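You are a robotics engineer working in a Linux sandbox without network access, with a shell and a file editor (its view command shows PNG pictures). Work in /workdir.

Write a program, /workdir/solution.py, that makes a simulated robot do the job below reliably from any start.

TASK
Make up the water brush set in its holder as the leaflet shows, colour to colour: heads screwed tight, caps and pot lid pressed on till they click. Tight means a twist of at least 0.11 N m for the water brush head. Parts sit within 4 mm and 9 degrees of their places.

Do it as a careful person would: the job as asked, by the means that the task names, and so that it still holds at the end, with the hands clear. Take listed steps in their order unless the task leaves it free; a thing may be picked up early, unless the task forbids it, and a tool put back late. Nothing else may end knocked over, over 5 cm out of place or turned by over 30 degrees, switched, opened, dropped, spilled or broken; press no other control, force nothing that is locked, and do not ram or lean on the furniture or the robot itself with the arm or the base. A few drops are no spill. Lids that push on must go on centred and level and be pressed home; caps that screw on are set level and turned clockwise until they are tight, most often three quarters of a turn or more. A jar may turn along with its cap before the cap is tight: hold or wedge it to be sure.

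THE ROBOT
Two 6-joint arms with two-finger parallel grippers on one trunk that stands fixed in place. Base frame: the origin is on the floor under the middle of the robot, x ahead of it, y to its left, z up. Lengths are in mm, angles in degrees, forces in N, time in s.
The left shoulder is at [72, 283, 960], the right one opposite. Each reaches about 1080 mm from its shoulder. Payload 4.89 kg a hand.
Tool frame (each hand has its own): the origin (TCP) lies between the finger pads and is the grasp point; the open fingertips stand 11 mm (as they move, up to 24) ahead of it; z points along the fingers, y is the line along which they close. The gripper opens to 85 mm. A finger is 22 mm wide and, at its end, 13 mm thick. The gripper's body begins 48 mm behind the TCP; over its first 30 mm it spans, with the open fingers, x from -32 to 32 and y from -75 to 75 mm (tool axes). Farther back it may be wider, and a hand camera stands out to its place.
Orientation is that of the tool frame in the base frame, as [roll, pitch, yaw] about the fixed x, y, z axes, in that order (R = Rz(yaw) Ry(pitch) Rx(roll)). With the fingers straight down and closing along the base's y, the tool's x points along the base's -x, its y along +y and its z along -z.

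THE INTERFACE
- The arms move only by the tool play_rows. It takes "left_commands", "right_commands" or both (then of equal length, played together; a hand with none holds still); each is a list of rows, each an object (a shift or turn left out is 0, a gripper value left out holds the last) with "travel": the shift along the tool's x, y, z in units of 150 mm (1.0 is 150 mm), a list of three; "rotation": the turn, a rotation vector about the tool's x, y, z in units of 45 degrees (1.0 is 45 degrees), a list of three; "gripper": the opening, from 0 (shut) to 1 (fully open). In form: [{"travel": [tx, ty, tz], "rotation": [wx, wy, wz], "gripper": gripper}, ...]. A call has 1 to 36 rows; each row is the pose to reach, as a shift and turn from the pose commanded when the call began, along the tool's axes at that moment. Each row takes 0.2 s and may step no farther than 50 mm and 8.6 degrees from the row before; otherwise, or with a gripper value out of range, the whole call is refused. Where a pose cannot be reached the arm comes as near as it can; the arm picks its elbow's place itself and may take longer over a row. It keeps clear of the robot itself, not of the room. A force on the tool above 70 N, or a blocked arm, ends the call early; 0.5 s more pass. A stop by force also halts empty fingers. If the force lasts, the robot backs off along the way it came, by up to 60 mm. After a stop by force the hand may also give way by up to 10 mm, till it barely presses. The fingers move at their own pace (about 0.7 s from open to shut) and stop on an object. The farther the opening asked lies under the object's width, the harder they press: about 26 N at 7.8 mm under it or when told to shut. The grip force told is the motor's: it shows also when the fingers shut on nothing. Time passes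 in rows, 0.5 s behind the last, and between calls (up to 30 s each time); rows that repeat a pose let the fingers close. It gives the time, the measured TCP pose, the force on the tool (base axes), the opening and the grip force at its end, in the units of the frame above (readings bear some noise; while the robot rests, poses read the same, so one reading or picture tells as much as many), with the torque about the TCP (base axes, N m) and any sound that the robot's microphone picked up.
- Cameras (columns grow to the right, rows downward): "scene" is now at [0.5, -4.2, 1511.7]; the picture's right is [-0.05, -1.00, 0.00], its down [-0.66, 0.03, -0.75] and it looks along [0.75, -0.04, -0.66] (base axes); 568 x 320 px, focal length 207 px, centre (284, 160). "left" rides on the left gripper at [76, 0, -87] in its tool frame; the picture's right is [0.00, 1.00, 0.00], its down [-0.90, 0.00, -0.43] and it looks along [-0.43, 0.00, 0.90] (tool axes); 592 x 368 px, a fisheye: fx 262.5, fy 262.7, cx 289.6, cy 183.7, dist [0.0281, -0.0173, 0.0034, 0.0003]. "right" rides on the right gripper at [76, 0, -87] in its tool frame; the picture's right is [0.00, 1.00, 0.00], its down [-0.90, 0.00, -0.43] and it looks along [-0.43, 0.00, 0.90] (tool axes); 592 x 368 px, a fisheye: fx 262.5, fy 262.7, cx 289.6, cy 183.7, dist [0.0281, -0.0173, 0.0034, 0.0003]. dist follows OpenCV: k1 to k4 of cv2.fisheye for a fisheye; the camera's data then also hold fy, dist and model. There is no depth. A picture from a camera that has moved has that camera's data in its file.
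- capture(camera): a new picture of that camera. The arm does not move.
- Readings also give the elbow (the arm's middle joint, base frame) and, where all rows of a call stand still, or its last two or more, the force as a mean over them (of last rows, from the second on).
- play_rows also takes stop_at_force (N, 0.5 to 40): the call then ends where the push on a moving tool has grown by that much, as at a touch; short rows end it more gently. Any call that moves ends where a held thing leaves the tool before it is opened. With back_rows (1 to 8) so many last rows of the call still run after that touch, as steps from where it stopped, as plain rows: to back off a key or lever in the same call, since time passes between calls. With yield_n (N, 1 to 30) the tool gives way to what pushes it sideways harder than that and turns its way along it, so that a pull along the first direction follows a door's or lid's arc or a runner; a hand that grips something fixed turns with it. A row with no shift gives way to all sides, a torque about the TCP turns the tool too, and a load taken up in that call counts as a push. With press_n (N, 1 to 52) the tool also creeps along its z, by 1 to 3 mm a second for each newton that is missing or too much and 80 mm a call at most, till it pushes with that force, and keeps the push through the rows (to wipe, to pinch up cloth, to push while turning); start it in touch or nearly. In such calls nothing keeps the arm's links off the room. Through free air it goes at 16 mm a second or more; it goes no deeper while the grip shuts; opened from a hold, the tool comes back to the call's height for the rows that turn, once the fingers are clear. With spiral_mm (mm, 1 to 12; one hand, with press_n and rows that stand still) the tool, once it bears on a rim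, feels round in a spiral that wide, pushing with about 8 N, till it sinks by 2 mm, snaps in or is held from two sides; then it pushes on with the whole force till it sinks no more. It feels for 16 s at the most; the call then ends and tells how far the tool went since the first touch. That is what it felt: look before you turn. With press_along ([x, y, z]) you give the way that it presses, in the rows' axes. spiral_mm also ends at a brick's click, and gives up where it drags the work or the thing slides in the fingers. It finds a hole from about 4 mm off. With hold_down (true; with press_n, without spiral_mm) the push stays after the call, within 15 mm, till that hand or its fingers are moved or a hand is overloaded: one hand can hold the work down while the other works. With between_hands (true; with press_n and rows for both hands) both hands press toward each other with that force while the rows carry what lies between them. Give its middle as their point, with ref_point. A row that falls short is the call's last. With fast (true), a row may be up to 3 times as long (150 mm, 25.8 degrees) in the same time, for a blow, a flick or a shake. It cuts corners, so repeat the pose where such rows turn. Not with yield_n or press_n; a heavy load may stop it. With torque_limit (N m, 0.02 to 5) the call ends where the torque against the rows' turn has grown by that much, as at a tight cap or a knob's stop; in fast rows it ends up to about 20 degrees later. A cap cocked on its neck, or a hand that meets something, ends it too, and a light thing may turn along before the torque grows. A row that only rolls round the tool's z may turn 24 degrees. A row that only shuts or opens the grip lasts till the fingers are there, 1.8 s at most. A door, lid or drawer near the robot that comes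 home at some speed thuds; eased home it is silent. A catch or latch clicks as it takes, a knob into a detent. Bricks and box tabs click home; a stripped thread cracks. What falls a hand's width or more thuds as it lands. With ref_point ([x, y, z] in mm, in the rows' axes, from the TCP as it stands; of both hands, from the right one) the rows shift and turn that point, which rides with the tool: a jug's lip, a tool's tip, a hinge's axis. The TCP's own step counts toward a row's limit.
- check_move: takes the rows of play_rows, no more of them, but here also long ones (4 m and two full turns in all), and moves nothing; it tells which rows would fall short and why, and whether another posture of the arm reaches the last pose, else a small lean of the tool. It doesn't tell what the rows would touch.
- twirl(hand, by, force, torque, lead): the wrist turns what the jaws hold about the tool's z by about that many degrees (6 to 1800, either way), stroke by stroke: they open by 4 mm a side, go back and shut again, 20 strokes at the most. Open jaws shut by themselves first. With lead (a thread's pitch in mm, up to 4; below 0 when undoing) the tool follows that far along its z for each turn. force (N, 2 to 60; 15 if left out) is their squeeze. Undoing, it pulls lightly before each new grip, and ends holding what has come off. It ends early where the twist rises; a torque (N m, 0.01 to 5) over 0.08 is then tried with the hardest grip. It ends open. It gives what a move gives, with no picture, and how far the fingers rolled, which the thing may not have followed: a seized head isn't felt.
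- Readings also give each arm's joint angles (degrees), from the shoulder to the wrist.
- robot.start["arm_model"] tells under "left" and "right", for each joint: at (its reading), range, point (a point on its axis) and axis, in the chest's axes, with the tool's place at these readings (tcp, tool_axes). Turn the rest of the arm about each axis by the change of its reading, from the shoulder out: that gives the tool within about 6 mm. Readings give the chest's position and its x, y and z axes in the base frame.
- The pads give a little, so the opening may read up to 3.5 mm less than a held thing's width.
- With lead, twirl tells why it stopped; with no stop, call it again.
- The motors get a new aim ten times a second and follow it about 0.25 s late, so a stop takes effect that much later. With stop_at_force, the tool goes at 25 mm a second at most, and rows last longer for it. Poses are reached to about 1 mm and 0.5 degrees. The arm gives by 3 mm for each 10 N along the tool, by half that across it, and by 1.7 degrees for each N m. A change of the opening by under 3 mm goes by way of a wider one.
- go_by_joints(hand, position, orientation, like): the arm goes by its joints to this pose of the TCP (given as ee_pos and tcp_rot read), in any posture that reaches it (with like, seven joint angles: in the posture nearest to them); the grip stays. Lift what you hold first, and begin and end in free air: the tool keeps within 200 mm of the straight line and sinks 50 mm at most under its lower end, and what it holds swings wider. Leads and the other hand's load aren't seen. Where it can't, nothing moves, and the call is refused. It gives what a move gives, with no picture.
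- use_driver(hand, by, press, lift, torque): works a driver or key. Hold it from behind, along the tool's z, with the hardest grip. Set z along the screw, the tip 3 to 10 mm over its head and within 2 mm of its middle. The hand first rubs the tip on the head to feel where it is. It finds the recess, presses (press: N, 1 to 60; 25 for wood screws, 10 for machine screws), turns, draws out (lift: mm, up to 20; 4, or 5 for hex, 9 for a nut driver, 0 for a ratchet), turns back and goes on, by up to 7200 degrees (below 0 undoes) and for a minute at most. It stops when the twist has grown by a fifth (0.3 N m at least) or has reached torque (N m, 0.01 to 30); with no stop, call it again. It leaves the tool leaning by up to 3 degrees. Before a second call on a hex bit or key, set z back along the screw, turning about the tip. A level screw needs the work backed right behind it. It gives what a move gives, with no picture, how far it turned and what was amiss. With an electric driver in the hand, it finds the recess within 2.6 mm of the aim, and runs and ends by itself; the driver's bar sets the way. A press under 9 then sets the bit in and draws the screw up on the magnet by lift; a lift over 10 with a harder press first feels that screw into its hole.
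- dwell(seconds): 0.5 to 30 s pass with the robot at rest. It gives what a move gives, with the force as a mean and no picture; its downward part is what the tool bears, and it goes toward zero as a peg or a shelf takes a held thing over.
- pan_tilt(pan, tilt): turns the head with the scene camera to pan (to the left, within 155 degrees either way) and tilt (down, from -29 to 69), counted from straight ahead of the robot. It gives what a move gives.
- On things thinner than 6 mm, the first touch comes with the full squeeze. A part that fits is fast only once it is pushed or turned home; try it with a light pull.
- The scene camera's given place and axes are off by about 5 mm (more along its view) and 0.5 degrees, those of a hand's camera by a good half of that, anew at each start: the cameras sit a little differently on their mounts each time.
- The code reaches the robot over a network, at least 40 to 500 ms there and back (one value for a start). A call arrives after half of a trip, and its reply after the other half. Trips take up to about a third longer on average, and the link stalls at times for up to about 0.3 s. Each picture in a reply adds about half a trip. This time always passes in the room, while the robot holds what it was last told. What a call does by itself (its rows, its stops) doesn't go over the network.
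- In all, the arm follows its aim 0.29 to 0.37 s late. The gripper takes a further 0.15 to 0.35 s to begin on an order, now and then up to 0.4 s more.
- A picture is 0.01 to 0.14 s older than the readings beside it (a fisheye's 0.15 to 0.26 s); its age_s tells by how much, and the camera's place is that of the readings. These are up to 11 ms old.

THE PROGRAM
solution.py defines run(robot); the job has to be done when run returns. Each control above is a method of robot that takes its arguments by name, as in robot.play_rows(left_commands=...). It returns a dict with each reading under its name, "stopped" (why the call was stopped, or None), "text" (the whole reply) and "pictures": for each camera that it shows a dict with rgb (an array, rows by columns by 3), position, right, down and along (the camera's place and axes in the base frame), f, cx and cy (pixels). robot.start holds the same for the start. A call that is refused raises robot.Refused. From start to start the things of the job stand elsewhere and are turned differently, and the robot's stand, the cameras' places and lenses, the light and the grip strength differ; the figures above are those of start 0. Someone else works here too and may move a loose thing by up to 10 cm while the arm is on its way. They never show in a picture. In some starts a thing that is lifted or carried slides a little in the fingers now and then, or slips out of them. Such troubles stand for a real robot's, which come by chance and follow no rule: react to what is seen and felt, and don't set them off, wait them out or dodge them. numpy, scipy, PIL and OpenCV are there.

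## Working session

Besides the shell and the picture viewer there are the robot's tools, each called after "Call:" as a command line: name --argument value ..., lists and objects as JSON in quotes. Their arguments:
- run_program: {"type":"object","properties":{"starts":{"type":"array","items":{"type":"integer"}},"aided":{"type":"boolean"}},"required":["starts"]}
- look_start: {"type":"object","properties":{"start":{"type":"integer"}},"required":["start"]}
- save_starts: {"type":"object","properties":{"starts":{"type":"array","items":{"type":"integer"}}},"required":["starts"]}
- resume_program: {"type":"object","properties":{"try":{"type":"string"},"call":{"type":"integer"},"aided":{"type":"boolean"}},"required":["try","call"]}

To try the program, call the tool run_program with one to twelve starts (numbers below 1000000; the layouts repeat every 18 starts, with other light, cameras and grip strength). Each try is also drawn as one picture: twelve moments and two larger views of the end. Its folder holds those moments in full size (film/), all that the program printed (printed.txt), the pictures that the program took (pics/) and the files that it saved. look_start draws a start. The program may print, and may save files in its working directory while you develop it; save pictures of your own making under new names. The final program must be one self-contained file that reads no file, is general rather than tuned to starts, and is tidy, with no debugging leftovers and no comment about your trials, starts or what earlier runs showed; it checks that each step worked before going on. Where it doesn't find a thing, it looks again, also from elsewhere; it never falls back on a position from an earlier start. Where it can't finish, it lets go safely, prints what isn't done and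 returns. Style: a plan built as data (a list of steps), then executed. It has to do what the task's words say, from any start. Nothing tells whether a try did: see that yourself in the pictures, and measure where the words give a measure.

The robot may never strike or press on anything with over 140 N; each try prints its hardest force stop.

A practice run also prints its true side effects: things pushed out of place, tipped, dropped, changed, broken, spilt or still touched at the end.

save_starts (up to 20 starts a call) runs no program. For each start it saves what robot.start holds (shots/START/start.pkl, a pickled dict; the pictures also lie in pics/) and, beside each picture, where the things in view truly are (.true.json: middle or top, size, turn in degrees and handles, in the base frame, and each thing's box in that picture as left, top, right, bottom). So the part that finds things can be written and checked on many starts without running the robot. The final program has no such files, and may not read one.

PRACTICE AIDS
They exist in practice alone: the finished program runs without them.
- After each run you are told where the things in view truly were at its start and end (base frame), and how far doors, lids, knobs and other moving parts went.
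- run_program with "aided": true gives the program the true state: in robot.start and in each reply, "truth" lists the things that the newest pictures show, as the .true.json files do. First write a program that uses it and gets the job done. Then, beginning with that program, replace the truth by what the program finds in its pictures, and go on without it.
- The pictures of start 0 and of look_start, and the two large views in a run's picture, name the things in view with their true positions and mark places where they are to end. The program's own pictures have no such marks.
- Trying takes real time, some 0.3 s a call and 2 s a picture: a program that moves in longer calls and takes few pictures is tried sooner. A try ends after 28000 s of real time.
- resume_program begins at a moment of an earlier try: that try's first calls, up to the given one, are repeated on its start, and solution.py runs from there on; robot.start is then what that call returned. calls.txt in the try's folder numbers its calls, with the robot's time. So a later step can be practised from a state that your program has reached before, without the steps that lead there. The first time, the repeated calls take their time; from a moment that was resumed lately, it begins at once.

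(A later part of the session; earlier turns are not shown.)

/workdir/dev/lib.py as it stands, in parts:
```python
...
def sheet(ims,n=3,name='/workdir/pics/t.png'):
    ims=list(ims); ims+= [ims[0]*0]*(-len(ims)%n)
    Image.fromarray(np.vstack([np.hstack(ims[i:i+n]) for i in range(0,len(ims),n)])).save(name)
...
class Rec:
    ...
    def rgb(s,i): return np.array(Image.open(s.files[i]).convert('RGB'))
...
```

```bash
cd /workdir && cat dev/t18.py dev/lib.py; cat src/h_dev.py; ls runs | tail -30
```

```text
# planning for a recorded state: python dev/t18.py RUN RECORD STEPINDEX
__name__='x'
exec(open('dev/t6.py').read())
r=Rec(sys.argv[1]); i=int(sys.argv[2]); b=make(int(sys.argv[1].split('start')[1])%18); b.holder=r.holder
for p,q in zip(b.parts,r.parts(i)): p.pose,p.placed=q.pose,q.placed
last=max(j for j,_ in r.events('found') if j<=i)
s=Survey(r.holder,[r.view(j) for j in range(last-10,last+1)]); b.seen=s
for p in b.parts:
    if not p.placed: p.pose=s.locate(p)
    else: s.take_out(p)
b.survey=lambda:None
b.plan=make_plan(b); step=next(st for st in b.plan if not st.part.placed); print(step.part,step.part.pose)
t=time.time(); play.rows=play.top=0
try: fetch(b,step)
except Setback as e: print('SETBACK',e)
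print('\n'.join(lines),time.time()-t)
import glob,pickle,time,sys,numpy as np,cv2
from PIL import Image
for f in sorted(glob.glob('/workdir/src/[a-z]_*.py')): exec(compile(open(f).read(),f,'exec'))
S=[1,2,3,4,5,6,8,9,12,13,14,15]
np.set_printoptions(precision=2,suppress=True,linewidth=200)
def load(s,f=None):
    D=pickle.load(open(f or f'/workdir/runs/014_start{s}/data.pkl','rb'))
    cams={'left':Camera(),'right':Camera()}
    return D,cams,[View(cams[d['cam']],d['pic'],d['tool'],d['gap']) for d in D]
def draw(view,items,scale=1,mask=False):
    im=view.lens['rgb'].copy()
    if mask: im[view.clear<.5]//=2; im[view.clear<.5,2]+=80
    im=cv2.resize(im,None,fx=scale,fy=scale,interpolation=cv2.INTER_CUBIC)
    for pts in items:
        o=outline(view,pts)
        if o is not None:
            for u in (o[1]+.5)*scale-.5:
                if 0<=u[0]<im.shape[1]-1 and 0<=u[1]<im.shape[0]-1: im[int(round(u[1])),int(round(u[0]))]=(255,0,255)
    return im[::-1,::-1]
def sheet(ims,n=3,name='/workdir/pics/t.png'):
    ims=list(ims); ims+= [ims[0]*0]*(-len(ims)%n)
    Image.fromarray(np.vstack([np.hstack(ims[i:i+n]) for i in range(0,len(ims),n)])).save(name)
DEBUG=False
def truth_of(D):
    T={}
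    for d in D:
        for t in d['truth']:
            if not any(u['name']==t['name'] and np.linalg.norm(np.subtract(u['centre'],t['centre']))<4 for u in T.values()): T[len(T)]=t
    return list(T.values())
NAMES={'barrel':'water brush barrel','head':'water brush head','cap':'water brush cap','lid':'water pot lid','pot':'water pot'}
def compare(part,where,T):
    c=carry(where,part.kind.length/2*Z)
    t=min((t for t in T if t['name']==NAMES[part.kind.name]),key=lambda t:np.linalg.norm(c-t['centre']))
    tilt=np.degrees(np.arccos(where[2,2]))
    dy=(bearing(where[:,2])-t['yaw']-90+180)%360-180 if t['tilt']>45 else 0
    return c-t['centre'],round(tilt-t['tilt'],1),round(dy,1)
def crop(view,part,where,size=44,scale=4,reach=3,extra=()):
    c=view.project(carry(where,part.kind.length/2*Z)); o=np.round(c-size/2)
    M=np.float32([[scale,0,-scale*o[0]+(scale-1)/2],[0,scale,-scale*o[1]+(scale-1)/2]])
    im=cv2.warpAffine(view.lens['rgb'],M,(size*scale,)*2,flags=cv2.INTER_CUBIC)
    def dot(u,col):
        u=np.round(M@[*u,1]).astype(int); cv2.rectangle(im,tuple(map(int,u)),tuple(map(int,u+1)),col,-1)
    for pts,con in part.patches:
        at,sl,miss=find_edges(view,carry(where,pts),con,reach)
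        for a,g,m in zip(at,sl,miss):
            dot(view.project(a),(255,0,255) if np.isfinite(m) else (0,0,0))
            if np.isfinite(m): dot(view.project(a+g*m/(g@g)),(255,255,0))
    for pts in extra:
        o2=outline(view,carry(where,pts))
        if o2:
            for u in o2[1]: dot(u,(0,255,255))
    return im[::-1,::-1]
def true_pose(t,kind):
    ax=Z if t['tilt']<5 else toward(t['yaw']+90)
    return along(ax,np.array(t['centre'])-ax*(kind.length-kind.body_length)/2,kind)
def colour_of(t,kind,V):
    if kind in(LID,POT): return 'yellow'
    return COLOURS[consensus(V,COLOURS,np.array([carry(true_pose(t,kind),kind.body_length/2*Z)]))[0].argmax()]
def nearest(V,p,n):
    ok=[v for v in V if sample(v.clear,v.project(p[None]))[0]>.5]
    return sorted(ok,key=lambda v:np.linalg.norm(v.pose[:3,3]-p))[:n]
K={k.name:k for k in (BARREL,HEAD,CAP,POT,LID)}
class Rec:
    def __init__(s,run):
        s.dir=f'/workdir/runs/{run}'; s.R=pickle.load(open(s.dir+'/records.pkl','rb'))
        s.files=sorted((f for f in glob.glob(s.dir+'/pics/*.png') if not f.split('/')[-1].startswith('000_')),key=lambda f:int(f.split('/')[-1].split('_')[0]))
        s.cams={}
        for r in s.R: s.cams.setdefault(r['cam'],Camera()).mount=r['mount']
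        s.holder=Holder(*s.R[-1]['holder']); s.log=open(s.dir+'/log.txt').read().splitlines()
    def rgb(s,i): return np.array(Image.open(s.files[i]).convert('RGB'))
    def view(s,i):
        r=s.R[i]; return View(s.cams[r['cam']],dict(r['pic'],rgb=s.rgb(i)),r['tool'],r['gap'])
    def events(s,key):
        import re
        for l in s.log:
            m=re.match(r'\[\d+ #(\d+)\]\s+'+key+r'(.*)',l)
            if m: yield int(m[1])-1,m[2].split()
    def parts(s,i): return [Part(K[k],c,p,pl) for k,c,p,pl in s.R[i]['parts']]


import pickle, time, os
DEBUG = False
RECORDS, LATEST = [], {'truth': None, 'bench': None}
TRUE_NAMES = {'barrel': 'water brush barrel', 'head': 'water brush head', 'cap': 'water brush cap', 'lid': 'water pot lid', 'pot': 'water pot'}
np.set_printoptions(precision=1, suppress=True, linewidth=200)


LOGFILE = None


def begin(bench):
    global LOGFILE
    LOGFILE = open('log.txt', 'w')
    LATEST['bench'] = bench


def now():
    b = LATEST['bench']
    return max(a.reply.get('time', 0) for a in b.arms.values()) if b else 0


def log(*items):
    print(f"[{now():.0f} #{len(RECORDS)}]", *(round(float(i), 2) if isinstance(i, (float, np.floating)) else i for i in items), file=LOGFILE, flush=True)


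def record(bench, arm, reply):
    LATEST['truth'] = reply.get('truth')
    LATEST.setdefault('pool', []).append(reply.get('truth') or [])
    L = bench.load
    pic = {k: v for k, v in reply['pictures'][arm.name].items() if k != 'rgb'}
    RECORDS.append(dict(cam=arm.name, tool=arm.pose, gap=arm.gap, truth=reply.get('truth'), time=now(), pic=pic, mount=bench.cameras[arm].mount,
                        load=L and (L.part.kind.name, L.part.colour, L.hold),
                        parts=[(p.kind.name, p.colour, p.pose, p.placed) for p in bench.parts],
                        holder=bench.holder and (bench.holder.pose, bench.holder.colours)))
    pickle.dump(RECORDS, open('records.pkl', 'wb'))


def true_one(kind, centre):
    for T in LATEST.get('pool', [])[::-1][:11]:
        T = [t for t in T if t['name'] == TRUE_NAMES[kind.name] and np.linalg.norm(centre - t['centre']) < 30]
        if T:
            return min(T, key=lambda t: np.linalg.norm(centre - t['centre']))


def off(part, where=None):
    where = part.pose if where is None else where
    if where is None:
        return ''
    c = carry(where, part.kind.length / 2 * Z)
    t = true_one(part.kind, c)
    return '' if t is None else f"<off {c - t['centre']} tilt {np.degrees(np.arccos(min(where[2, 2], 1))):.0f}/{t['tilt']} z {t['foot_top_z']}>"


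def held_off(bench):
    L = bench.load
    return off(L.part, L.arm.pose @ L.hold)


def finish(bench):
    log('finished')


def log_trouble(trouble):
    import traceback
    log('SETBACK', trouble, '' if isinstance(trouble, Setback) else 'EXCEPTION ' + traceback.format_exc())


import random
DROPS = []
ONLY = ()
FLIP = []
CHANCE = 0.3
SETUPS = []
TRIED = set()


def only(steps):
    bench = LATEST['bench']
    if SETUPS:
        for s in steps:
            if s.part.kind is BARREL:
                if s.part not in TRIED:
                    TRIED.add(s.part)
                    if not attempt(set_up, bench, s, SETUPS[len(TRIED) - 1]):
                        attempt(free_hands, bench)
                        bench.survey()
                return [s]
    for s in steps:
        if s.part.kind.name in FLIP and (s.part.kind is not LID or s.stack[0].placed):
            FLIP.remove(s.part.kind.name)
            p = s.part
            p.pose = p.pose @ pose(p.kind.length * Z, turn(180 * X))
            log('FLIPPING', p)
            attempt(make_way, bench, p, -np.inf)
            attempt(free_hands, bench)
            bench.survey()
    if FLIP:
        steps = [s for s in steps if s.part.kind.name not in FLIP]
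    return [s for s in steps if not ONLY or s.part.kind.name in ONLY]


def sabotage(bench, arm, path):
    L = bench.load
    if L and L.part not in TRIED and np.linalg.norm((path[-1] @ L.hold)[:2, 3] - next(s for s in bench.plan if s.part is L.part).seat(bench)[:2, 3]) < 5:
        TRIED.add(L.part)
        if random.random() > CHANCE:
            return
        n = random.randint(max(1, len(path) // 5), max(1, 4 * len(path) // 5))
        here = inverse(arm.pose)
        rows = [{"travel": (s[:3, 3] / 150).tolist(), "rotation": (turn_of(s[:3, :3]) / 45).tolist()} for s in (here @ arm.within_reach(p) for p in path[:min(n + 3, 36)])]
        rows[max(min(n, len(rows)) - 2, 0)]["gripper"] = min((arm.gap + 6) / FULL_GAP, 1)
        arm.reply = bench.robot.play_rows(**{f"{arm.name}_commands": rows})
        log('DROPPING', L.part, 'row', n, 'of', len(path), 'foot', L.foot, 'tilt', round(tilt(arm.pose @ L.hold)))
        arm.grip(0)
        next(s for s in bench.plan if s.part is L.part).setbacks -= 1
        raise Setback('dropped on purpose')


def lay_on_edge(bench, step):
    part = step.part
    fetch(bench, step)
    arm, hold, room = bench.load.arm, bench.load.hold, bench.room(part)
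    low, high = bench.table_area
    spots = [carry(bench.holder.pose, (x, y, -HOLDER_HEIGHT)) for x, y in product(*(np.arange(a, b, 15) for a, b in zip(low[:2], high[:2])))]
    spots = [p for p in spots if room.clearance(carry(pose(p), BARREL.skin)) > 22]
    spots.sort(key=lambda p: np.linalg.norm(p - arm.pose[:3, 3]))
    part.pose = along(X, spots[0], BARREL)
    lying = list(free_spots(bench, part, room))
    part.pose = None
    for spot, h, d in product(spots, range(-90, 91, 30), (90, -90)):
        tools = [t for t in (spun(pose(spot), h + s) @ inverse(hold) for s in (0, 180)) if margin(arm, room, t, 27, 80) > 4]
        grasp = standing_grasp(BARREL, spot, h + d)
        if tools and margin(arm, room, grasp, 27, 80) > 4:
            hold2 = hold_of(grasp, pose(spot))
            for where in lying:
                tool = min((shifted(spun(where, s), 2.5 * Z) @ inverse(hold2) for s in (0, 180)), key=lambda p: p[2, 2])
                if margin(arm, room, tool, 27) > 5 and carry(tool, hand_skin(17))[:, 2].min() > bench.table:
                    log('SETUP edge', part, spot, h, d)
                    put_down(bench, tools[0])
                    part.pose = pose(spot, turn(h * Z))
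                    pick_up(bench, arm, part, grasp, 27)
                    put_down(bench, tool)
                    return
    raise Setback('NO SETUP edge')


def set_up(bench, step, how):
    if how == 'edge':
        lay_on_edge(bench, step)
        bench.survey()
        log('SET UP', how, on_edge(BARREL, step.part.pose))
        return
    for _ in range(4):
        if not drop_at(bench, step.part, how):
            return
        bench.survey()
        x = carry(inverse(bench.holder.pose), step.part.middle)[0]
        if on_edge(BARREL, step.part.pose) or 'wall' in how and x > -66:
            log('SET UP', how, on_edge(BARREL, step.part.pose), x)
            return


def drop_at(bench, part, how):
    room = bench.room(part)
    holder = bench.holder.pose
    if 'wall' in how:
        spots = [resting(BARREL, along(holder[:3, :3] @ toward(h), carry(holder, (-53, y, 0)), BARREL), bench.table) for y in (0, -15, 15, -30, 30, -45, 45, -60, -75, -90, -105) for h in (90, -90)]
        spots = [w for w in spots if min(room.clearance(carry(shifted(w, d * X), BARREL.skin)) for d in (0, -15)) > 2]
    else:
        spots = [w for w in free_spots(bench, part, room)]
        spots = sorted(spots, key=lambda w: -min(room.clearance(carry(w, BARREL.skin)), 25))
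    for up in (26, 34, 42, 48, 56):
        for arm in nearest_arms(bench, part.middle):
            grasps = [g for g in shifting_grasps(BARREL, part.pose, 0)[:12] if margin(arm, room, g, 27) > 2.5]
            for where, grasp, roll in product(spots[:40], grasps[:4], (72, -72) if 'edge' in how else (0,)):
                hold = hold_of(grasp, part.pose)
                tool = min((shifted(spun(where, spin + roll), up * Z) @ inverse(hold) for spin in (0, 180)), key=lambda p: round(p[2, 2], 1))
                points = carry(tool, hand_skin(27))
                if points[:, 2].min() > bench.table + 4 and arm.reaches(tool, shifted(tool, 75 * Z)) and room.clearance(points) > 4:
                    log('SETUP', how, part, arm.name, roll, 'up', up)
                    pick_up(bench, arm, part, grasp, 27)
                    bench.travel(arm, shifted(tool, 75 * Z))
                    arm.move(tool, step=10, settle=2)
                    part.pose, bench.load = where, None
                    arm.grip(arm.gap + 9)
                    if roll:
                        arm.move(arm.pose @ pose(-25 * Z), step=25)
                    arm.rise(75)
                    return True
    log('NO SETUP', how, len(spots))
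025_start16
025_start5
025_start9
026_start1
026_start3
026_start5
026_start8
027_start1
027_start3
027_start8
028_start59
028_start60
028_start61
028_start62
028_start63
028_start64
028_start65
028_start72
028_start73
028_start74
028_start75
028_start84
029_start22
029_start24
029_start25
029_start28
029_start31
029_start32
029_start33
029_start35
```

```bash
cd /workdir && cat dev/t6.py dev/t17.py; ls runs/029_start24 runs/029_start24/film; python - <<'E'
import sys
sys.path.insert(0,'dev')
exec(open('dev/lib.py').read())
ims=[]
for run,last in (('029_start24',138),('029_start31',88)):
    r=Rec(run)
    ims+=[r.rgb(j)[::-1,::-1] for j in range(last-11,last)]
    ims.append(ims[0]*0)
sheet(ims[:12],3,'pics/a.png'); sheet(ims[12:],3,'pics/b.png')
E
```

```text
# offline planning through all steps with a fake robot
exec(open('dev/lib.py').read())
class Fake:
    Refused=KeyError
    def __init__(s): s.start=pickle.load(open('shots/0/start.pkl','rb'))
W=pickle.load(open('dev/surveys.pkl','rb'))
K={k.name:k for k in (BARREL,HEAD,CAP,POT,LID)}
def setpose(arm,p):
    arm.reply=dict(arm.reply); arm.reply[arm.name+'_ee_pos']=p[:3,3]; arm.reply[arm.name+'_tcp_rot']=Rotation.from_matrix(p[:3,:3]).as_euler('xyz',degrees=True)
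def play(self,poses,gap=None,**k):
    prev=self.pose
    for p in poses:
        d=inverse(prev)@p; assert np.linalg.norm(d[:3,3])<48 and np.linalg.norm(turn_of(d[:3,:3]))<8.3,(d[:3,3],turn_of(d[:3,:3])); prev=p
        assert abs(self.posture(p)[3])<175,self.posture(p)
    play.rows+=len(poses); play.top=max(play.top,max(p[2,3] for p in poses))
    setpose(self,poses[-1])
    if gap is not None: self.reply[self.name+'_finger_gap']=gap
Arm.play=play
def make(s):
    w=W[s]; b=Bench(Fake()); b.holder=Holder(*w['holder'])
    for (k,c,p),part in zip(w['parts'],b.parts): part.pose=p
    board=[carry(w['board'],x) for x in [BOARD]+PEGS]
    b.fixtures=board+[np.c_[p[:,:2],np.full(len(p),b.table+28)] for p in w['strangers']]
    known=[carry(b.holder.pose,x) for x in HOLDER_SOLIDS]+board+[p.middle for p in b.parts]
    c=carry(inverse(b.holder.pose),np.vstack(known)); b.table_area=c.min(0)[:2]+TABLE_RIM,c.max(0)[:2]-TABLE_RIM
    for a in b.arms.values(): setpose(a,a.rest)
    b.plan=make_plan(b); return b
def pick_up(b,arm,part,grasp,gap):
    b.travel(arm,shifted(grasp,HOVER*Z),gap); b.load=Load(arm,part,hold_of(grasp,part.pose),grasp); part.pose=None
def put_down(b,tool):
    b.travel(b.load.arm,shifted(tool,HOVER*Z)); b.load.part.pose=tool@b.load.hold; b.load=None
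lines=[]
def log(*a): lines.append(' '.join(str(x) for x in a))
if __name__=='__main__':
  for s in [int(a) for a in sys.argv[1:]] or S:
    b=make(s); t=time.time(); print('=====',s,b.holder.pose[:3,3].round())
    for step in b.plan:
        lines.clear(); play.rows=play.top=0
        try:
            fetch(b,step); L=b.load
            sp,tool=plan_seating(b,step,L.arm,L.hold); b.travel(L.arm,shifted(tool,(HANDLING[step.part.kind].mouth+15)*Z))
            log('| seat',sp,round(bearing(tool[:,2])))
            step.part.pose=tool@L.hold; step.part.placed=True; b.load=None; setpose(L.arm,shifted(tool,lift_off(step.part.kind)*Z))
            if step.part.kind is HEAD:
                a,st=plan_stroke(b,step); log('| stroke',a.name,st[0],st[-1])
        except Setback as e: log('SETBACK',e); b.load=None
        print(' ; '.join(lines).replace(str(step.part),'*'),'|',step.part,play.rows,round(play.top))
    print('time',round(time.time()-t))
exec(open('dev/lib.py').read())
ims=[]
for a in sys.argv[1:]:
    run,i,kind,col=a.split(':'); r=Rec(run); i=int(i)-1
    v=r.view(i); p=next(p for p in r.parts(i) if p.kind.name==kind and p.colour==col)
    im=draw(v,[carry(p.pose,pts) for pts,_ in p.patches(p.pose)],2)
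    c=(np.array(v.rgb.shape[1::-1])-v.project(p.middle))*2; x,y=np.clip(c-200,0,(im.shape[1]-400,im.shape[0]-400)).astype(int)
    ims.append(np.ascontiguousarray(im[y:y+400,x:x+400]))
sheet(ims,3)
runs/029_start24:
calls.txt
film
film.png
log.txt
pics
printed.txt
records.pkl
solution.py

runs/029_start24/film:
00_0s.png
01_97s.png
02_150s.png
03_249s.png
04_410s.png
05_664s.png
06_941s.png
07_1291s.png
08_1593s.png
09_1964s.png
10_2300s.png
11_2802s.png
```

View /workdir/pics/a.png

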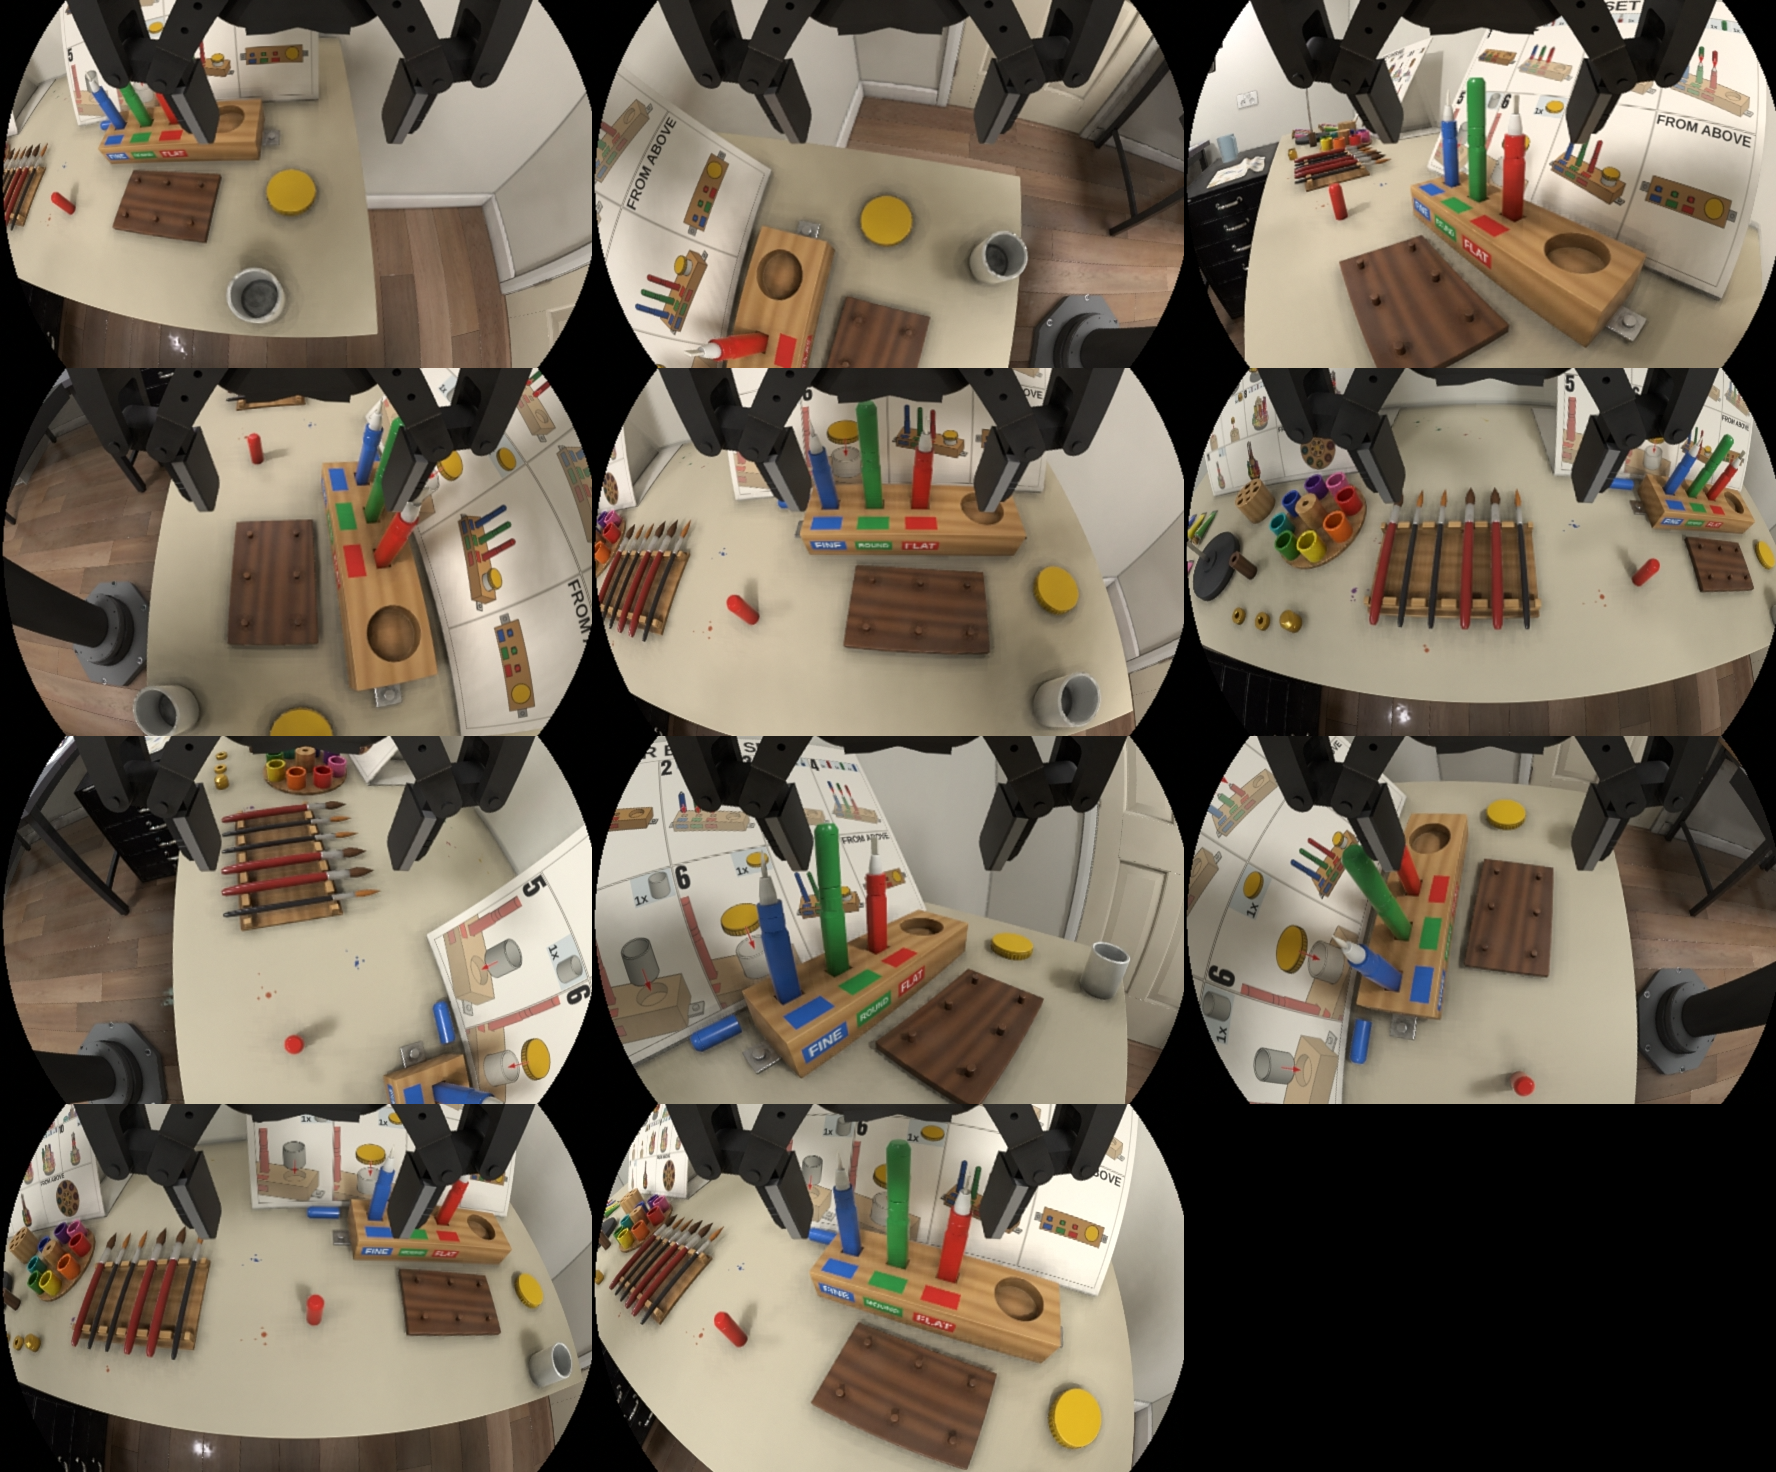

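View /workdir/pics/b.png

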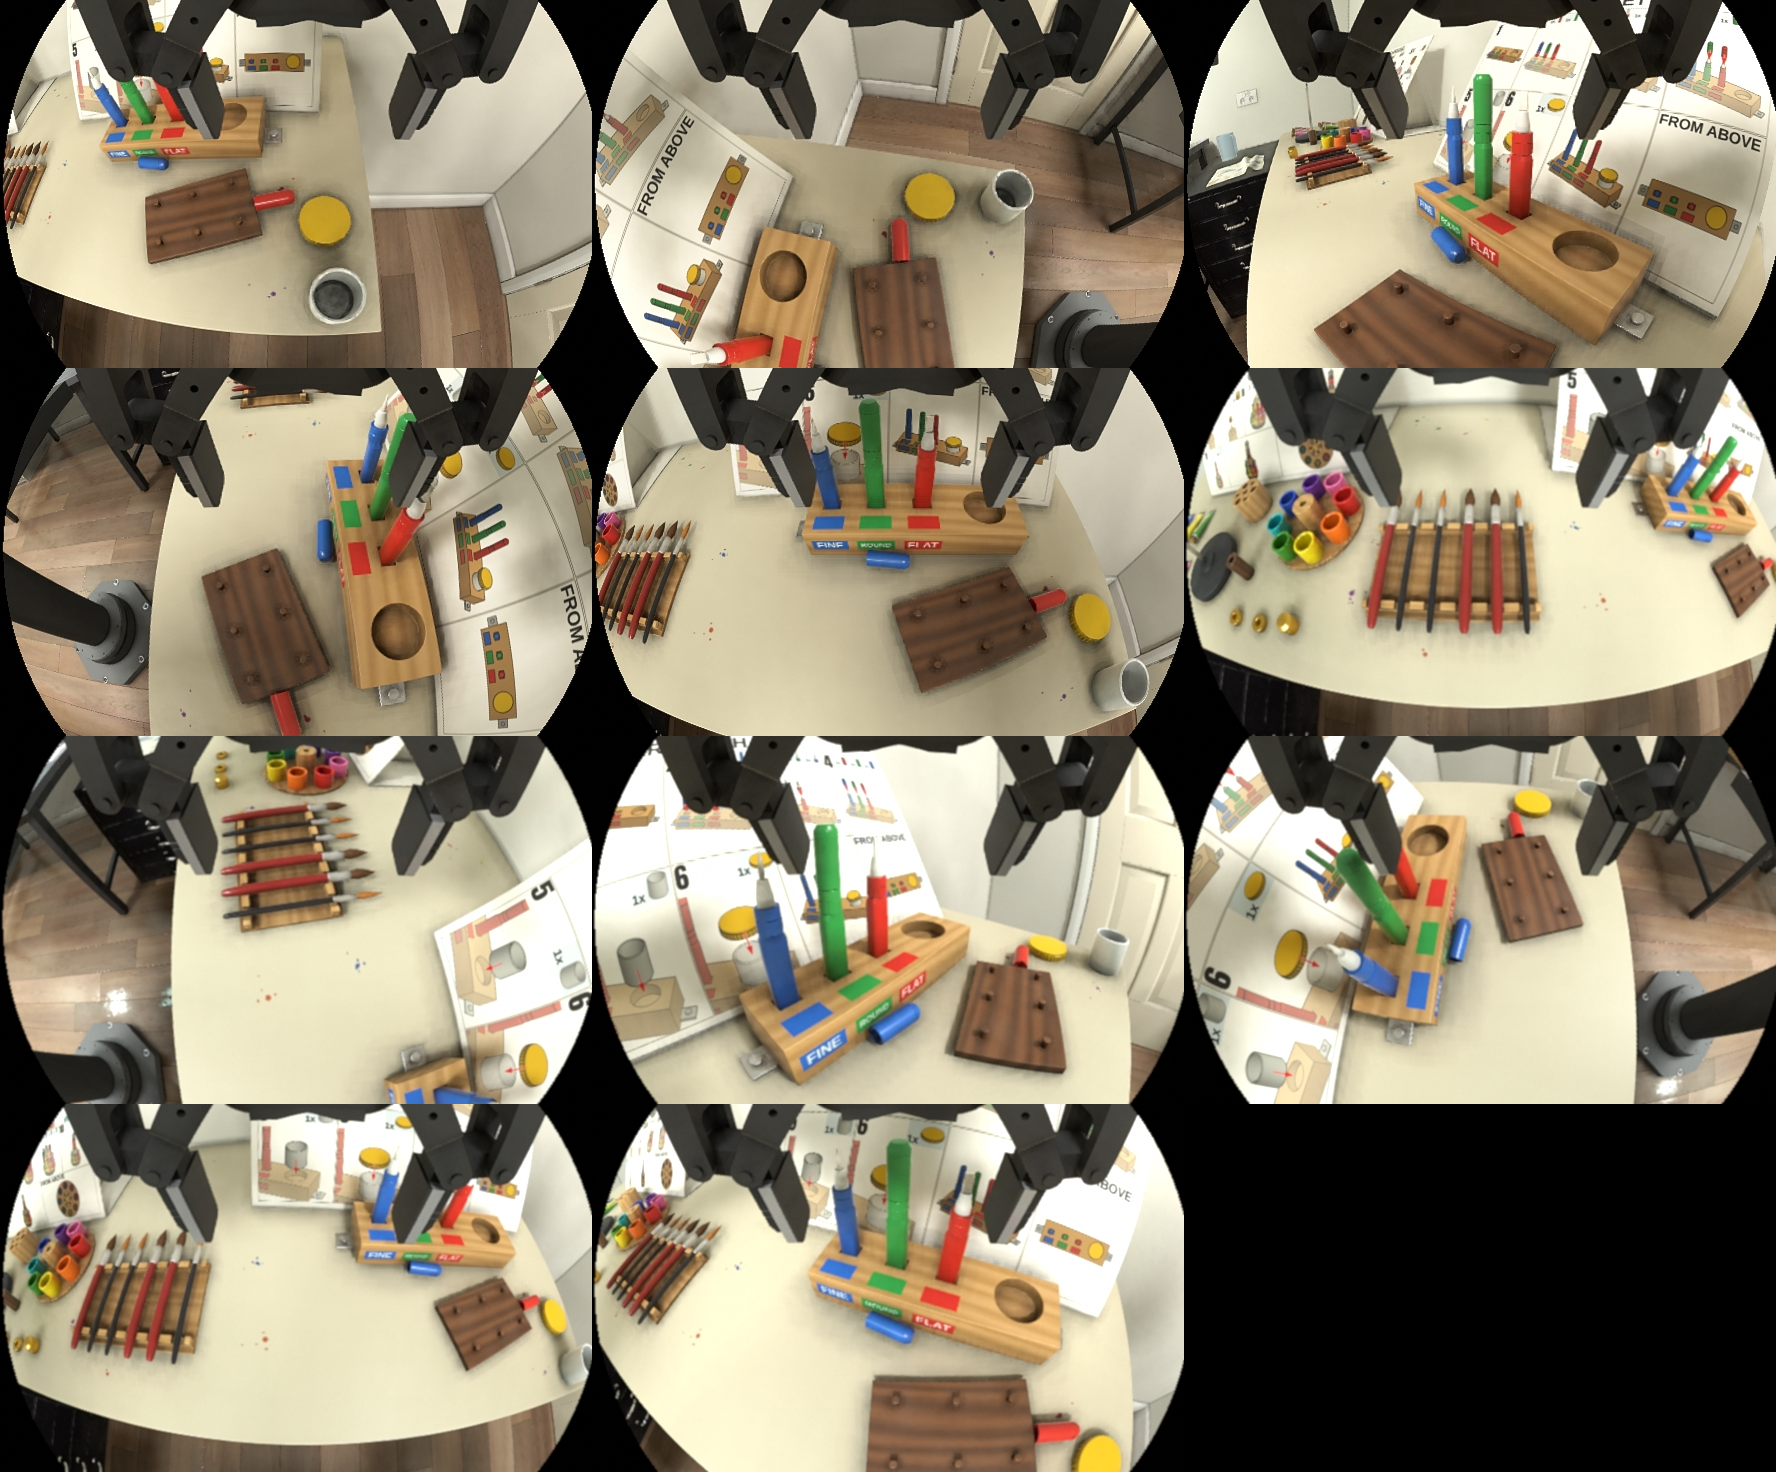

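```bash
cd /workdir && sed -i 's/^CHANCE = 0.3/CHANCE = 0/' src/h_dev.py && cat dev/t12.py; cat /tmp/ed.py; cat dev/build.py; cat src/d_find.py; nproc
```

```text
# random dropped parts near the holder: can fetch plan its way?
import re
import sys; sys.argv=sys.argv[:1]+sys.argv[1:]
__name__='x'
exec(open('dev/t6.py').read())
Arm.feel=lambda s,goal,force,step: s.play(s.line(s.pose,goal,step))
rng=np.random.default_rng(int(sys.argv[1])); N=int(sys.argv[2])
for kind,n,zone in [(BARREL,1,'front')] if len(sys.argv)>3 else ((BARREL,1,'front'),(BARREL,1,'top'),(HEAD,4,'front'),(CAP,7,'front'),(HEAD,4,'top'),(CAP,7,'top')):
    res=[]; t=time.time()
    while len(res)<N:
        s=rng.choice(S); b=make(s)
        for st in b.plan[:n]: st.part.pose=st.seat(b); st.part.placed=True
        step=b.plan[n]; room=b.room(step.part)
        x,y=(rng.uniform(-95,-40),rng.uniform(-150,80)) if zone=='front' else (rng.uniform(-35,0),rng.uniform(-70,65))
        z=(-36 if zone=='front' else 0)+kind.depth/2
        where=along(toward(rng.uniform(0,360)),carry(b.holder.pose,(x,y,z)),kind)
        if room.clearance(carry(where,kind.skin)+3*Z*(zone=='top'))<0.4: continue
        step.part.pose=where; lines.clear(); play.rows=play.top=0
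        try: fetch(b,step); r='+'.join(re.search(r'skew (\S+) margin (\S+)',l).expand(r'\1/\2')+('' if str(step.part) in l else 'n') for l in lines if l.startswith('shift')) or 'direct'
        except Setback as e: r=[l[:60] for l in lines if l.startswith('drag ')] or f'FAIL(s{s} {x:.0f},{y:.0f},{bearing(where[:,2]):.0f} {str(e)[:14]})'
        res.append(r)
    print(kind.name,zone,res,round(time.time()-t),flush=True)
class Ed:
    def __init__(s,p): s.p='/workdir/'+p; s.s=open(s.p).read()
    def __enter__(s): return s
    def __exit__(s,t,*a):
        if t is None: open(s.p,'w').write(s.s)
    def __call__(s,a,b,n=1):
        assert s.s.count(a)==n,(s.s.count(a),a); s.s=s.s.replace(a,b)
    def between(s,a,b,new):
        i=s.s.index(a); j=s.s.index(b,i) if b else len(s.s); s.s=s.s[:i]+new+s.s[j:]
import glob,sys,re
final='final' in sys.argv
out=''
for f in sorted(glob.glob('/workdir/src/[a-z]_*.py')):
    if final and 'dev' in f.split('/')[-1]: continue
    s=open(f).read()
    if final: s=''.join(l for l in s.splitlines(True) if not l.rstrip().endswith('#DEV'))
    out+=s
open('/workdir/solution.py','w').write(out)
compile(out,'solution.py','exec'); print(len(out.splitlines()),'lines')


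# ---------------------------------------------------------------- finding things

@dataclass
class Holder:
    pose: np.ndarray
    colours: tuple

    @property
    def patches(self):
        return list(zip(LABELS, self.colours)) + [(hole, "dark") for hole in HOLES]


def spot_holder(view):
    """Finds the row of three labels; their spacing tells how far away it is."""
    middles = np.array([label.mean(0) for label in LABELS])
    on_label = [(x, y, 0) for x, y in product((-4, 4), (-10, 0, 10))]
    beside = [(0, -22.5, 0), (0, 22.5, 0), (14, -10, 0), (14, 10, 0), (-13, 0, 0)]
    probes = (middles - middles[1])[:, None] + (on_label + beside)
    tints = np.dstack([view.tints()[colour] for colour in COLOURS])
    blobs = [cv2.connectedComponentsWithStats(np.uint8(tint > 0.5)) for tint in cv2.split(tints)]
    rays = [view.ray(centre) for _, _, stats, centres in blobs
            for centre in centres[1:][stats[1:, cv2.CC_STAT_AREA] > 25]]
    spots = np.array([view.pose[:3, 3] - ray * drop / min(ray[2], -0.1)
                      for ray in rays for drop in np.geomspace(170, 520, 45)])
    best_score, holder = 0.5, None
    for rotation in (turn(yaw * Z) for yaw in range(-40, 41, 5) if rays):
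        seen = sample(tints, view.project(spots[:, None, None] + probes @ rotation.T))
        inside, outside = seen[:, :, :len(on_label)].mean(2), seen[:, :, len(on_label):].max(3).mean((1, 2))
        order = inside.argmax(2)
        scores = (inside.max(2).mean(1) - outside) * (np.sort(order) == (0, 1, 2)).all(1)
        best = scores.argmax()
        if scores[best] > best_score:
            best_score = scores[best]
            holder = Holder(pose(spots[best], rotation) @ pose(-middles[1]), tuple(COLOURS[i] for i in order[best]))
    if holder:
        holder.pose, match = fit(holder.patches, holder.pose, [view], (20, 20, 20, 0.01, 0.01, 5))
        if match and match > 0.5:
            return holder
    return None


def calibrate(holder, views):
    """Measures the holder's pose and the cameras' mounts together."""
    cameras = list(dict.fromkeys(view.camera for view in views))
    holder.pose, match = fit(holder.patches, holder.pose, views, (10, 10, 10, 0.01, 0.01, 3),
                             cameras=cameras, reaches=(9, 8, 6, 4, 3, 2, 2, 2))
    return match


def along(axis, middle, kind):
    """The pose of a part whose body has this middle and this axis, its wide side level."""
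    side = unit(np.cross(axis, Z)) if abs(axis[2]) < 0.99 else Y
    return pose(middle - axis * kind.body_length / 2, np.c_[np.cross(side, axis), side, axis])


def tip_shows(kind, where, views):
    """From -1 to 1: how much less yellow than its sides the place of the part's pale tip is."""
    heights = np.linspace(kind.body_length + 3, (kind.body_length + kind.length) / 2 + 2, 4)
    middle, total, weights = carry(where, heights[:, None] * Z), 0, 1e-12
    for view in views:
        sight = middle[0] - view.pose[:3, 3]
        side = np.cross(where[:3, 2], unit(sight))
        pixels = view.project(middle + unit(side) * vec(0, -7, 7)[:, None, None])
        on, left, right = np.log(sample(view.rgb, pixels) + 12) @ CONTRAST["blue"]
        weight = sample(view.clear, pixels).min() * (side @ side) ** 2 / (sight @ sight)
        total, weights = total + weight * np.clip(10 * on - 5 * (left + right), -1, 1).mean(), weights + weight
    return total / weights


def open_end_shows(kind, where, views):
    """From -1 to 1: how far the part's open end is darker within its rim, and its other end plain."""
    total, weights = 0, 1e-12
    for view, (height, way) in product(views, ((0, -1), (kind.length, 1))):
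        rings = carry(where, solid([(height, kind.width / 2 - inset) for inset in (1.5, 5, 7)]))
        pixels, sight = view.project(rings), view.pose[:3, 3] - rings.mean(0)
        rim, *within = np.log(sample(view.rgb, pixels).sum(1) + 36).reshape(3, -1).mean(1)
        weight = sample(view.clear, pixels).min() * max(way * where[:3, 2] @ unit(sight) - 0.1, 0) / (sight @ sight)
        total += weight * np.clip((rim - np.mean(within)) / 0.08 - 1.5, -1, 1) * (1 if height == kind.open_end else -1)
        weights += weight
    return total / weights


def nearest_views(views, point, count=7):
    showing = [view for view in views if sample(view.clear, view.project(point[None]))[0] > 0.5]
    return sorted(showing, key=lambda view: np.linalg.norm(view.pose[:3, 3] - point))[:count]


def peaks(scores, points, apart, least, count=3):
    """Index pairs (shape, point) of the best scores, at points that lie apart."""
    found = []
    while len(found) < count and scores.size and scores.max() > least:
        found.append(np.unravel_index(scores.argmax(), scores.shape))
        scores = np.where(np.linalg.norm(points - points[found[-1][1]], axis=1) < apart, least, scores)
    return found


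def resting(kind, where, support):
    """The pose nearest to where at which the part stands or lies flat on a support of this height."""
    middle, axis = carry(where, kind.body_length / 2 * Z), where[:3, 2]
    if axis[2] > 0.7 or axis[2] < -0.7 and kind.open_end is not None:
        return along(np.sign(axis[2]) * Z, vec(*middle[:2], support + kind.body_length / 2), kind)
    height, spin = (kind.width, 90) if on_edge(kind, where) else (kind.depth, 0)
    return spun(along(unit(axis * (1, 1, 0)), vec(*middle[:2], support + height / 2), kind), spin)


class Survey:
    """What a set of views tells about the table top round the holder."""

    PITCH, LOW, HIGH = 3.0, vec(-270, -360, 0), vec(120, 420, 78)
    LAYERS = COLOURS + ("yellow", "white")
    AXES = [Z] + [turn(yaw * Z) @ turn(dip * Y) @ X
                  for yaw in range(0, 180, 12) for dip in (0, -20, 20, -45, 45, -68, 68)]
    FAIR_MATCH, GOOD_MATCH = 0.4, 0.65

    def __init__(self, holder, views):
        self.views, self.holder = views, holder
        apron = carry(holder.pose, [(x, y, -HOLDER_HEIGHT) for x in range(-180, -40, 5) for y in range(-220, 220, 5)])
        for view in views:
            view.compare_with_table(apron)
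        self.origin = carry(holder.pose, -HOLDER_HEIGHT * Z) + self.LOW
        self.cubes = self.grid(self.PITCH, np.arange(0, self.HIGH[2], self.PITCH))
        self.agreed = dict(zip(self.LAYERS, np.moveaxis(consensus(views, self.LAYERS, self.cubes), -1, 0)))
        for colour in self.LAYERS:
            self.erase(colour, holder.pose, HOLDER_SOLIDS[0])
        self.board = self.locate_board()

    def grid(self, pitch, heights):
        steps = [np.arange(0, span, pitch) for span in (self.HIGH - self.LOW)[:2]]
        return np.float32(self.origin) + np.stack(np.meshgrid(*map(np.float32, (*steps, heights)), indexing="ij"), -1)

    def level(self, layer, height, pitch):
        """The points of a level grid, and the views' consensus on a layer there."""
        points = self.grid(pitch, [height])[:, :, 0]
        return points, consensus(self.views, [layer], points)[..., 0]

    def erase(self, colour, where, body):
        cells = np.nonzero(self.agreed[colour] > 0.1)
        local = carry(inverse(where), self.cubes[cells])
        self.agreed[colour][cells] *= ((local < body.min(0) - 2) | (local > body.max(0) + 2)).any(1)

    def take_out(self, part, where=None):
        """Keeps a part's colour from being taken for another part's."""
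        self.erase(part.colour, part.pose if where is None else where, part.kind.body)

    def colour_at(self, colour, points):
        cells = np.moveaxis(np.int32((points - self.origin) / self.PITCH + 0.5), -1, 0)
        flat = np.ravel_multi_index(tuple(cells), self.cubes.shape[:3], mode="clip")
        return self.agreed[colour].flat[flat] * (points[..., 2] > self.origin[2])

    def support_under(self, point):
        """The height of the table, the peg board or the holder, whichever lies under the point."""
        holder = self.holder.pose
        for where, box in ((holder, RECESS_MIDDLE), (holder, HOLDER_SOLIDS[0]), (self.board, BOARD)):
            if where is not None:
                local = carry(inverse(where), point)
                if ((local > box.min(0)) & (local < box.max(0)))[:2].all():
                    return where[2, 3] + box[:, 2].max()
        return self.origin[2]

    def colour_guesses(self, kind, colour):
        """Rival poses for each likely place: one with colour inside of the body and none around it."""
        smooth = ndimage.uniform_filter(self.agreed[colour], 3) * (self.cubes[..., 2] > self.origin[2] + 5)
        middles = self.cubes[(smooth > 0.2) & (smooth > 0.93 * ndimage.maximum_filter(smooth, 5))]
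        length, radius, spokes = kind.body_length, kind.width / 2, solid([(0, 1)])[::6]
        heights = np.linspace(4, length - 4, int(length / 20) + 2)[:, None, None] * Z
        axes, scores = [Z] if kind is HEAD else self.AXES, []
        for axis in axes:
            inside, around, ends = (
                self.colour_at(colour, middles[:, None, None] + carry(along(axis, 0, kind), probes)).mean(1)
                for probes in (heights + (radius - 4) * spokes, heights + (radius + 6) * spokes,
                               vec([-5 * Z, (length + 5) * Z])))
            scores.append(inside.mean(1) - 0.4 * around.mean(1) - 0.2 * around.max(1) - 0.2 * ends.mean(1))
        for axis, middle in peaks(np.array(scores), middles, max(14, length / 2), 0.05, count=12):
            axis, middle = axes[axis], middles[middle]
            if kind is HEAD:
                views = nearest_views(self.views, middle)
                lying = [along(toward(heading), middle, kind) for heading in range(0, 360, 12)]
                yield [along(Z, middle, kind), max(lying, key=lambda p: tip_shows(kind, p, views))]
            else:
                yield [spun(along(way, middle, kind), spin) for spin in ((0, 90) if kind is BARREL else (0,))
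                       for way in (axis, -axis) if way[2] > -0.9 or kind is LID]

    def pot_guesses(self):
        """Rival poses for each white blob of the pot's size before the leaflet, and for the recess."""
        blobs = ndimage.uniform_filter(self.agreed["white"], 11)
        blobs -= ndimage.uniform_filter(self.agreed["white"], (23, 23, 11))
        blobs *= self.cubes[..., 0] < self.holder.pose[0, 3] + LEAFLET_FOOT
        spots = []
        for layer in (round((base + POT.length / 2) / self.PITCH) for base in (0, HOLDER_HEIGHT)):
            points = self.cubes[:, :, layer].reshape(-1, 3)
            spots += [points[best] for _, best in peaks(blobs[:, :, layer].reshape(1, -1), points, 30, 0.1)]
        for spot in spots + [carry(self.holder.pose, RECESS)]:
            if DEBUG: print('   blob', spot)  #DEV
            standing, _ = fit([(POT.body, "white")], pose((*spot[:2], self.support_under(spot))),
                              nearest_views(self.views, spot) or self.views, SLIDING, reaches=(14, 10, 7))
            middle = carry(standing, POT.length / 2 * Z)
            if DEBUG: print('   -> ', middle)  #DEV
            yield [along(axis, middle, POT) for axis in (Z, -Z, *map(toward, range(0, 360, 30)))]

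    def rate(self, part, where, match, views):
        """How well a fitted pose explains the views."""
        kind, score = part.kind, match or 0
        if kind.tip is not None:
            score *= 0.8 + 0.3 * tip_shows(kind, where, views) + 0.15 * (kind is HEAD) * where[2, 2]
        if kind.open_end is not None:
            score *= 0.8 + 0.3 * open_end_shows(kind, where, views)
        if on_edge(kind, where):
            score *= 0.86
        probes = solid([(height, kind.depth / 2 - 3) for height in np.linspace(3, kind.body_length - 3, 6)])
        return score * min(self.colour_at(part.colour, carry(where, probes)).mean() / 0.35, 1)

    def locate(self, part):
        """The pose at which the part matches the views best, or None. Flat on its support is likeliest."""
        kind, best = part.kind, (self.FAIR_MATCH, None)
        for rivals in self.pot_guesses() if kind is POT else self.colour_guesses(kind, part.colour):
            middle = carry(rivals[0], kind.body_length / 2 * Z)
            views = nearest_views(self.views, middle)
            for guess in rivals if len(views) > 1 else []:
                free, free_match = fit(part.patches(guess), guess, views, FREE)
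                flat = resting(kind, free, self.support_under(carry(free, kind.body_length / 2 * Z)))
                flat, flat_match = fit(part.patches(flat), flat, views, SLIDING, reaches=(4, 3, 2, 2))
                if DEBUG: print('     ', part, free[:3, 3], free[:3, 2], round(self.rate(part, free, free_match, views), 2), round(self.rate(part, flat, flat_match, views), 2))  #DEV
                best = max(best, (self.rate(part, free, free_match, views) - 0.15, free),
                           (self.rate(part, flat, flat_match, views), flat), key=lambda rival: rival[0])
            if best[0] > self.GOOD_MATCH:
                break
        self.score = best[0]  #DEV
        if best[1] is not None:
            self.take_out(part, best[1])
        return best[1]

    def locate_board(self):
        """The peg board is a dark oblong with a lighter surround."""
        points, light = self.level("light", BOARD_TOP, self.PITCH)
        offsets = self.PITCH * np.moveaxis(np.mgrid[-30:31, -30:31, 0:1], 0, -1)[:, :, 0]
        turns, scores = [turn(yaw * Z) for yaw in range(-90, 90, 6)], []
        for rotation in turns:
            beyond = (np.abs(offsets @ rotation) - BOARD.max(0))[..., :2].max(2)
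            inside, around = beyond < -2, np.abs(beyond - 6) < 4
            scores.append(cv2.filter2D(np.clip(light + 1, 0, 1), -1, around / around.sum() - inside / inside.sum(),
                                       borderType=cv2.BORDER_CONSTANT).ravel())
        points = points.reshape(-1, 3)
        for rotation, middle in peaks(np.array(scores), points, 40, 0.3):
            guess = pose(points[middle] - BOARD_TOP * Z, turns[rotation])
            where, match = fit([(BOARD, "dark")], guess, self.views, SLIDING)
            if match and match > self.FAIR_MATCH:
                return where
        return None

    def strangers(self, known):
        """The points covered by each larger thing on the table that is not among the known solids."""
        points, foreign = self.level("foreign", 14, self.PITCH)
        explained = np.zeros(foreign.shape, np.uint8)
        for body in known:
            cv2.fillConvexPoly(explained, cv2.convexHull(np.int32((body - self.origin)[:, 1::-1] / self.PITCH)), 1)
        mask = np.uint8(foreign > 0.55) & (1 - cv2.dilate(explained, disc(3)))
        mask[points[..., 0] > self.holder.pose[0, 3] + 30] = 0
        solid_part = cv2.dilate(cv2.morphologyEx(mask, cv2.MORPH_OPEN, disc(3)), disc(18))
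        count, labels, stats, _ = cv2.connectedComponentsWithStats(cv2.dilate(mask & solid_part, disc(4)))
        inland = (stats[:, cv2.CC_STAT_TOP] > 0) & (stats[:, cv2.CC_STAT_LEFT] > 0)
        blobs = [points[(labels == i) & (mask > 0)] for i in range(1, count) if inland[i]]
        return [blob for blob in blobs if len(blob) * self.PITCH ** 2 > 700]
2
```

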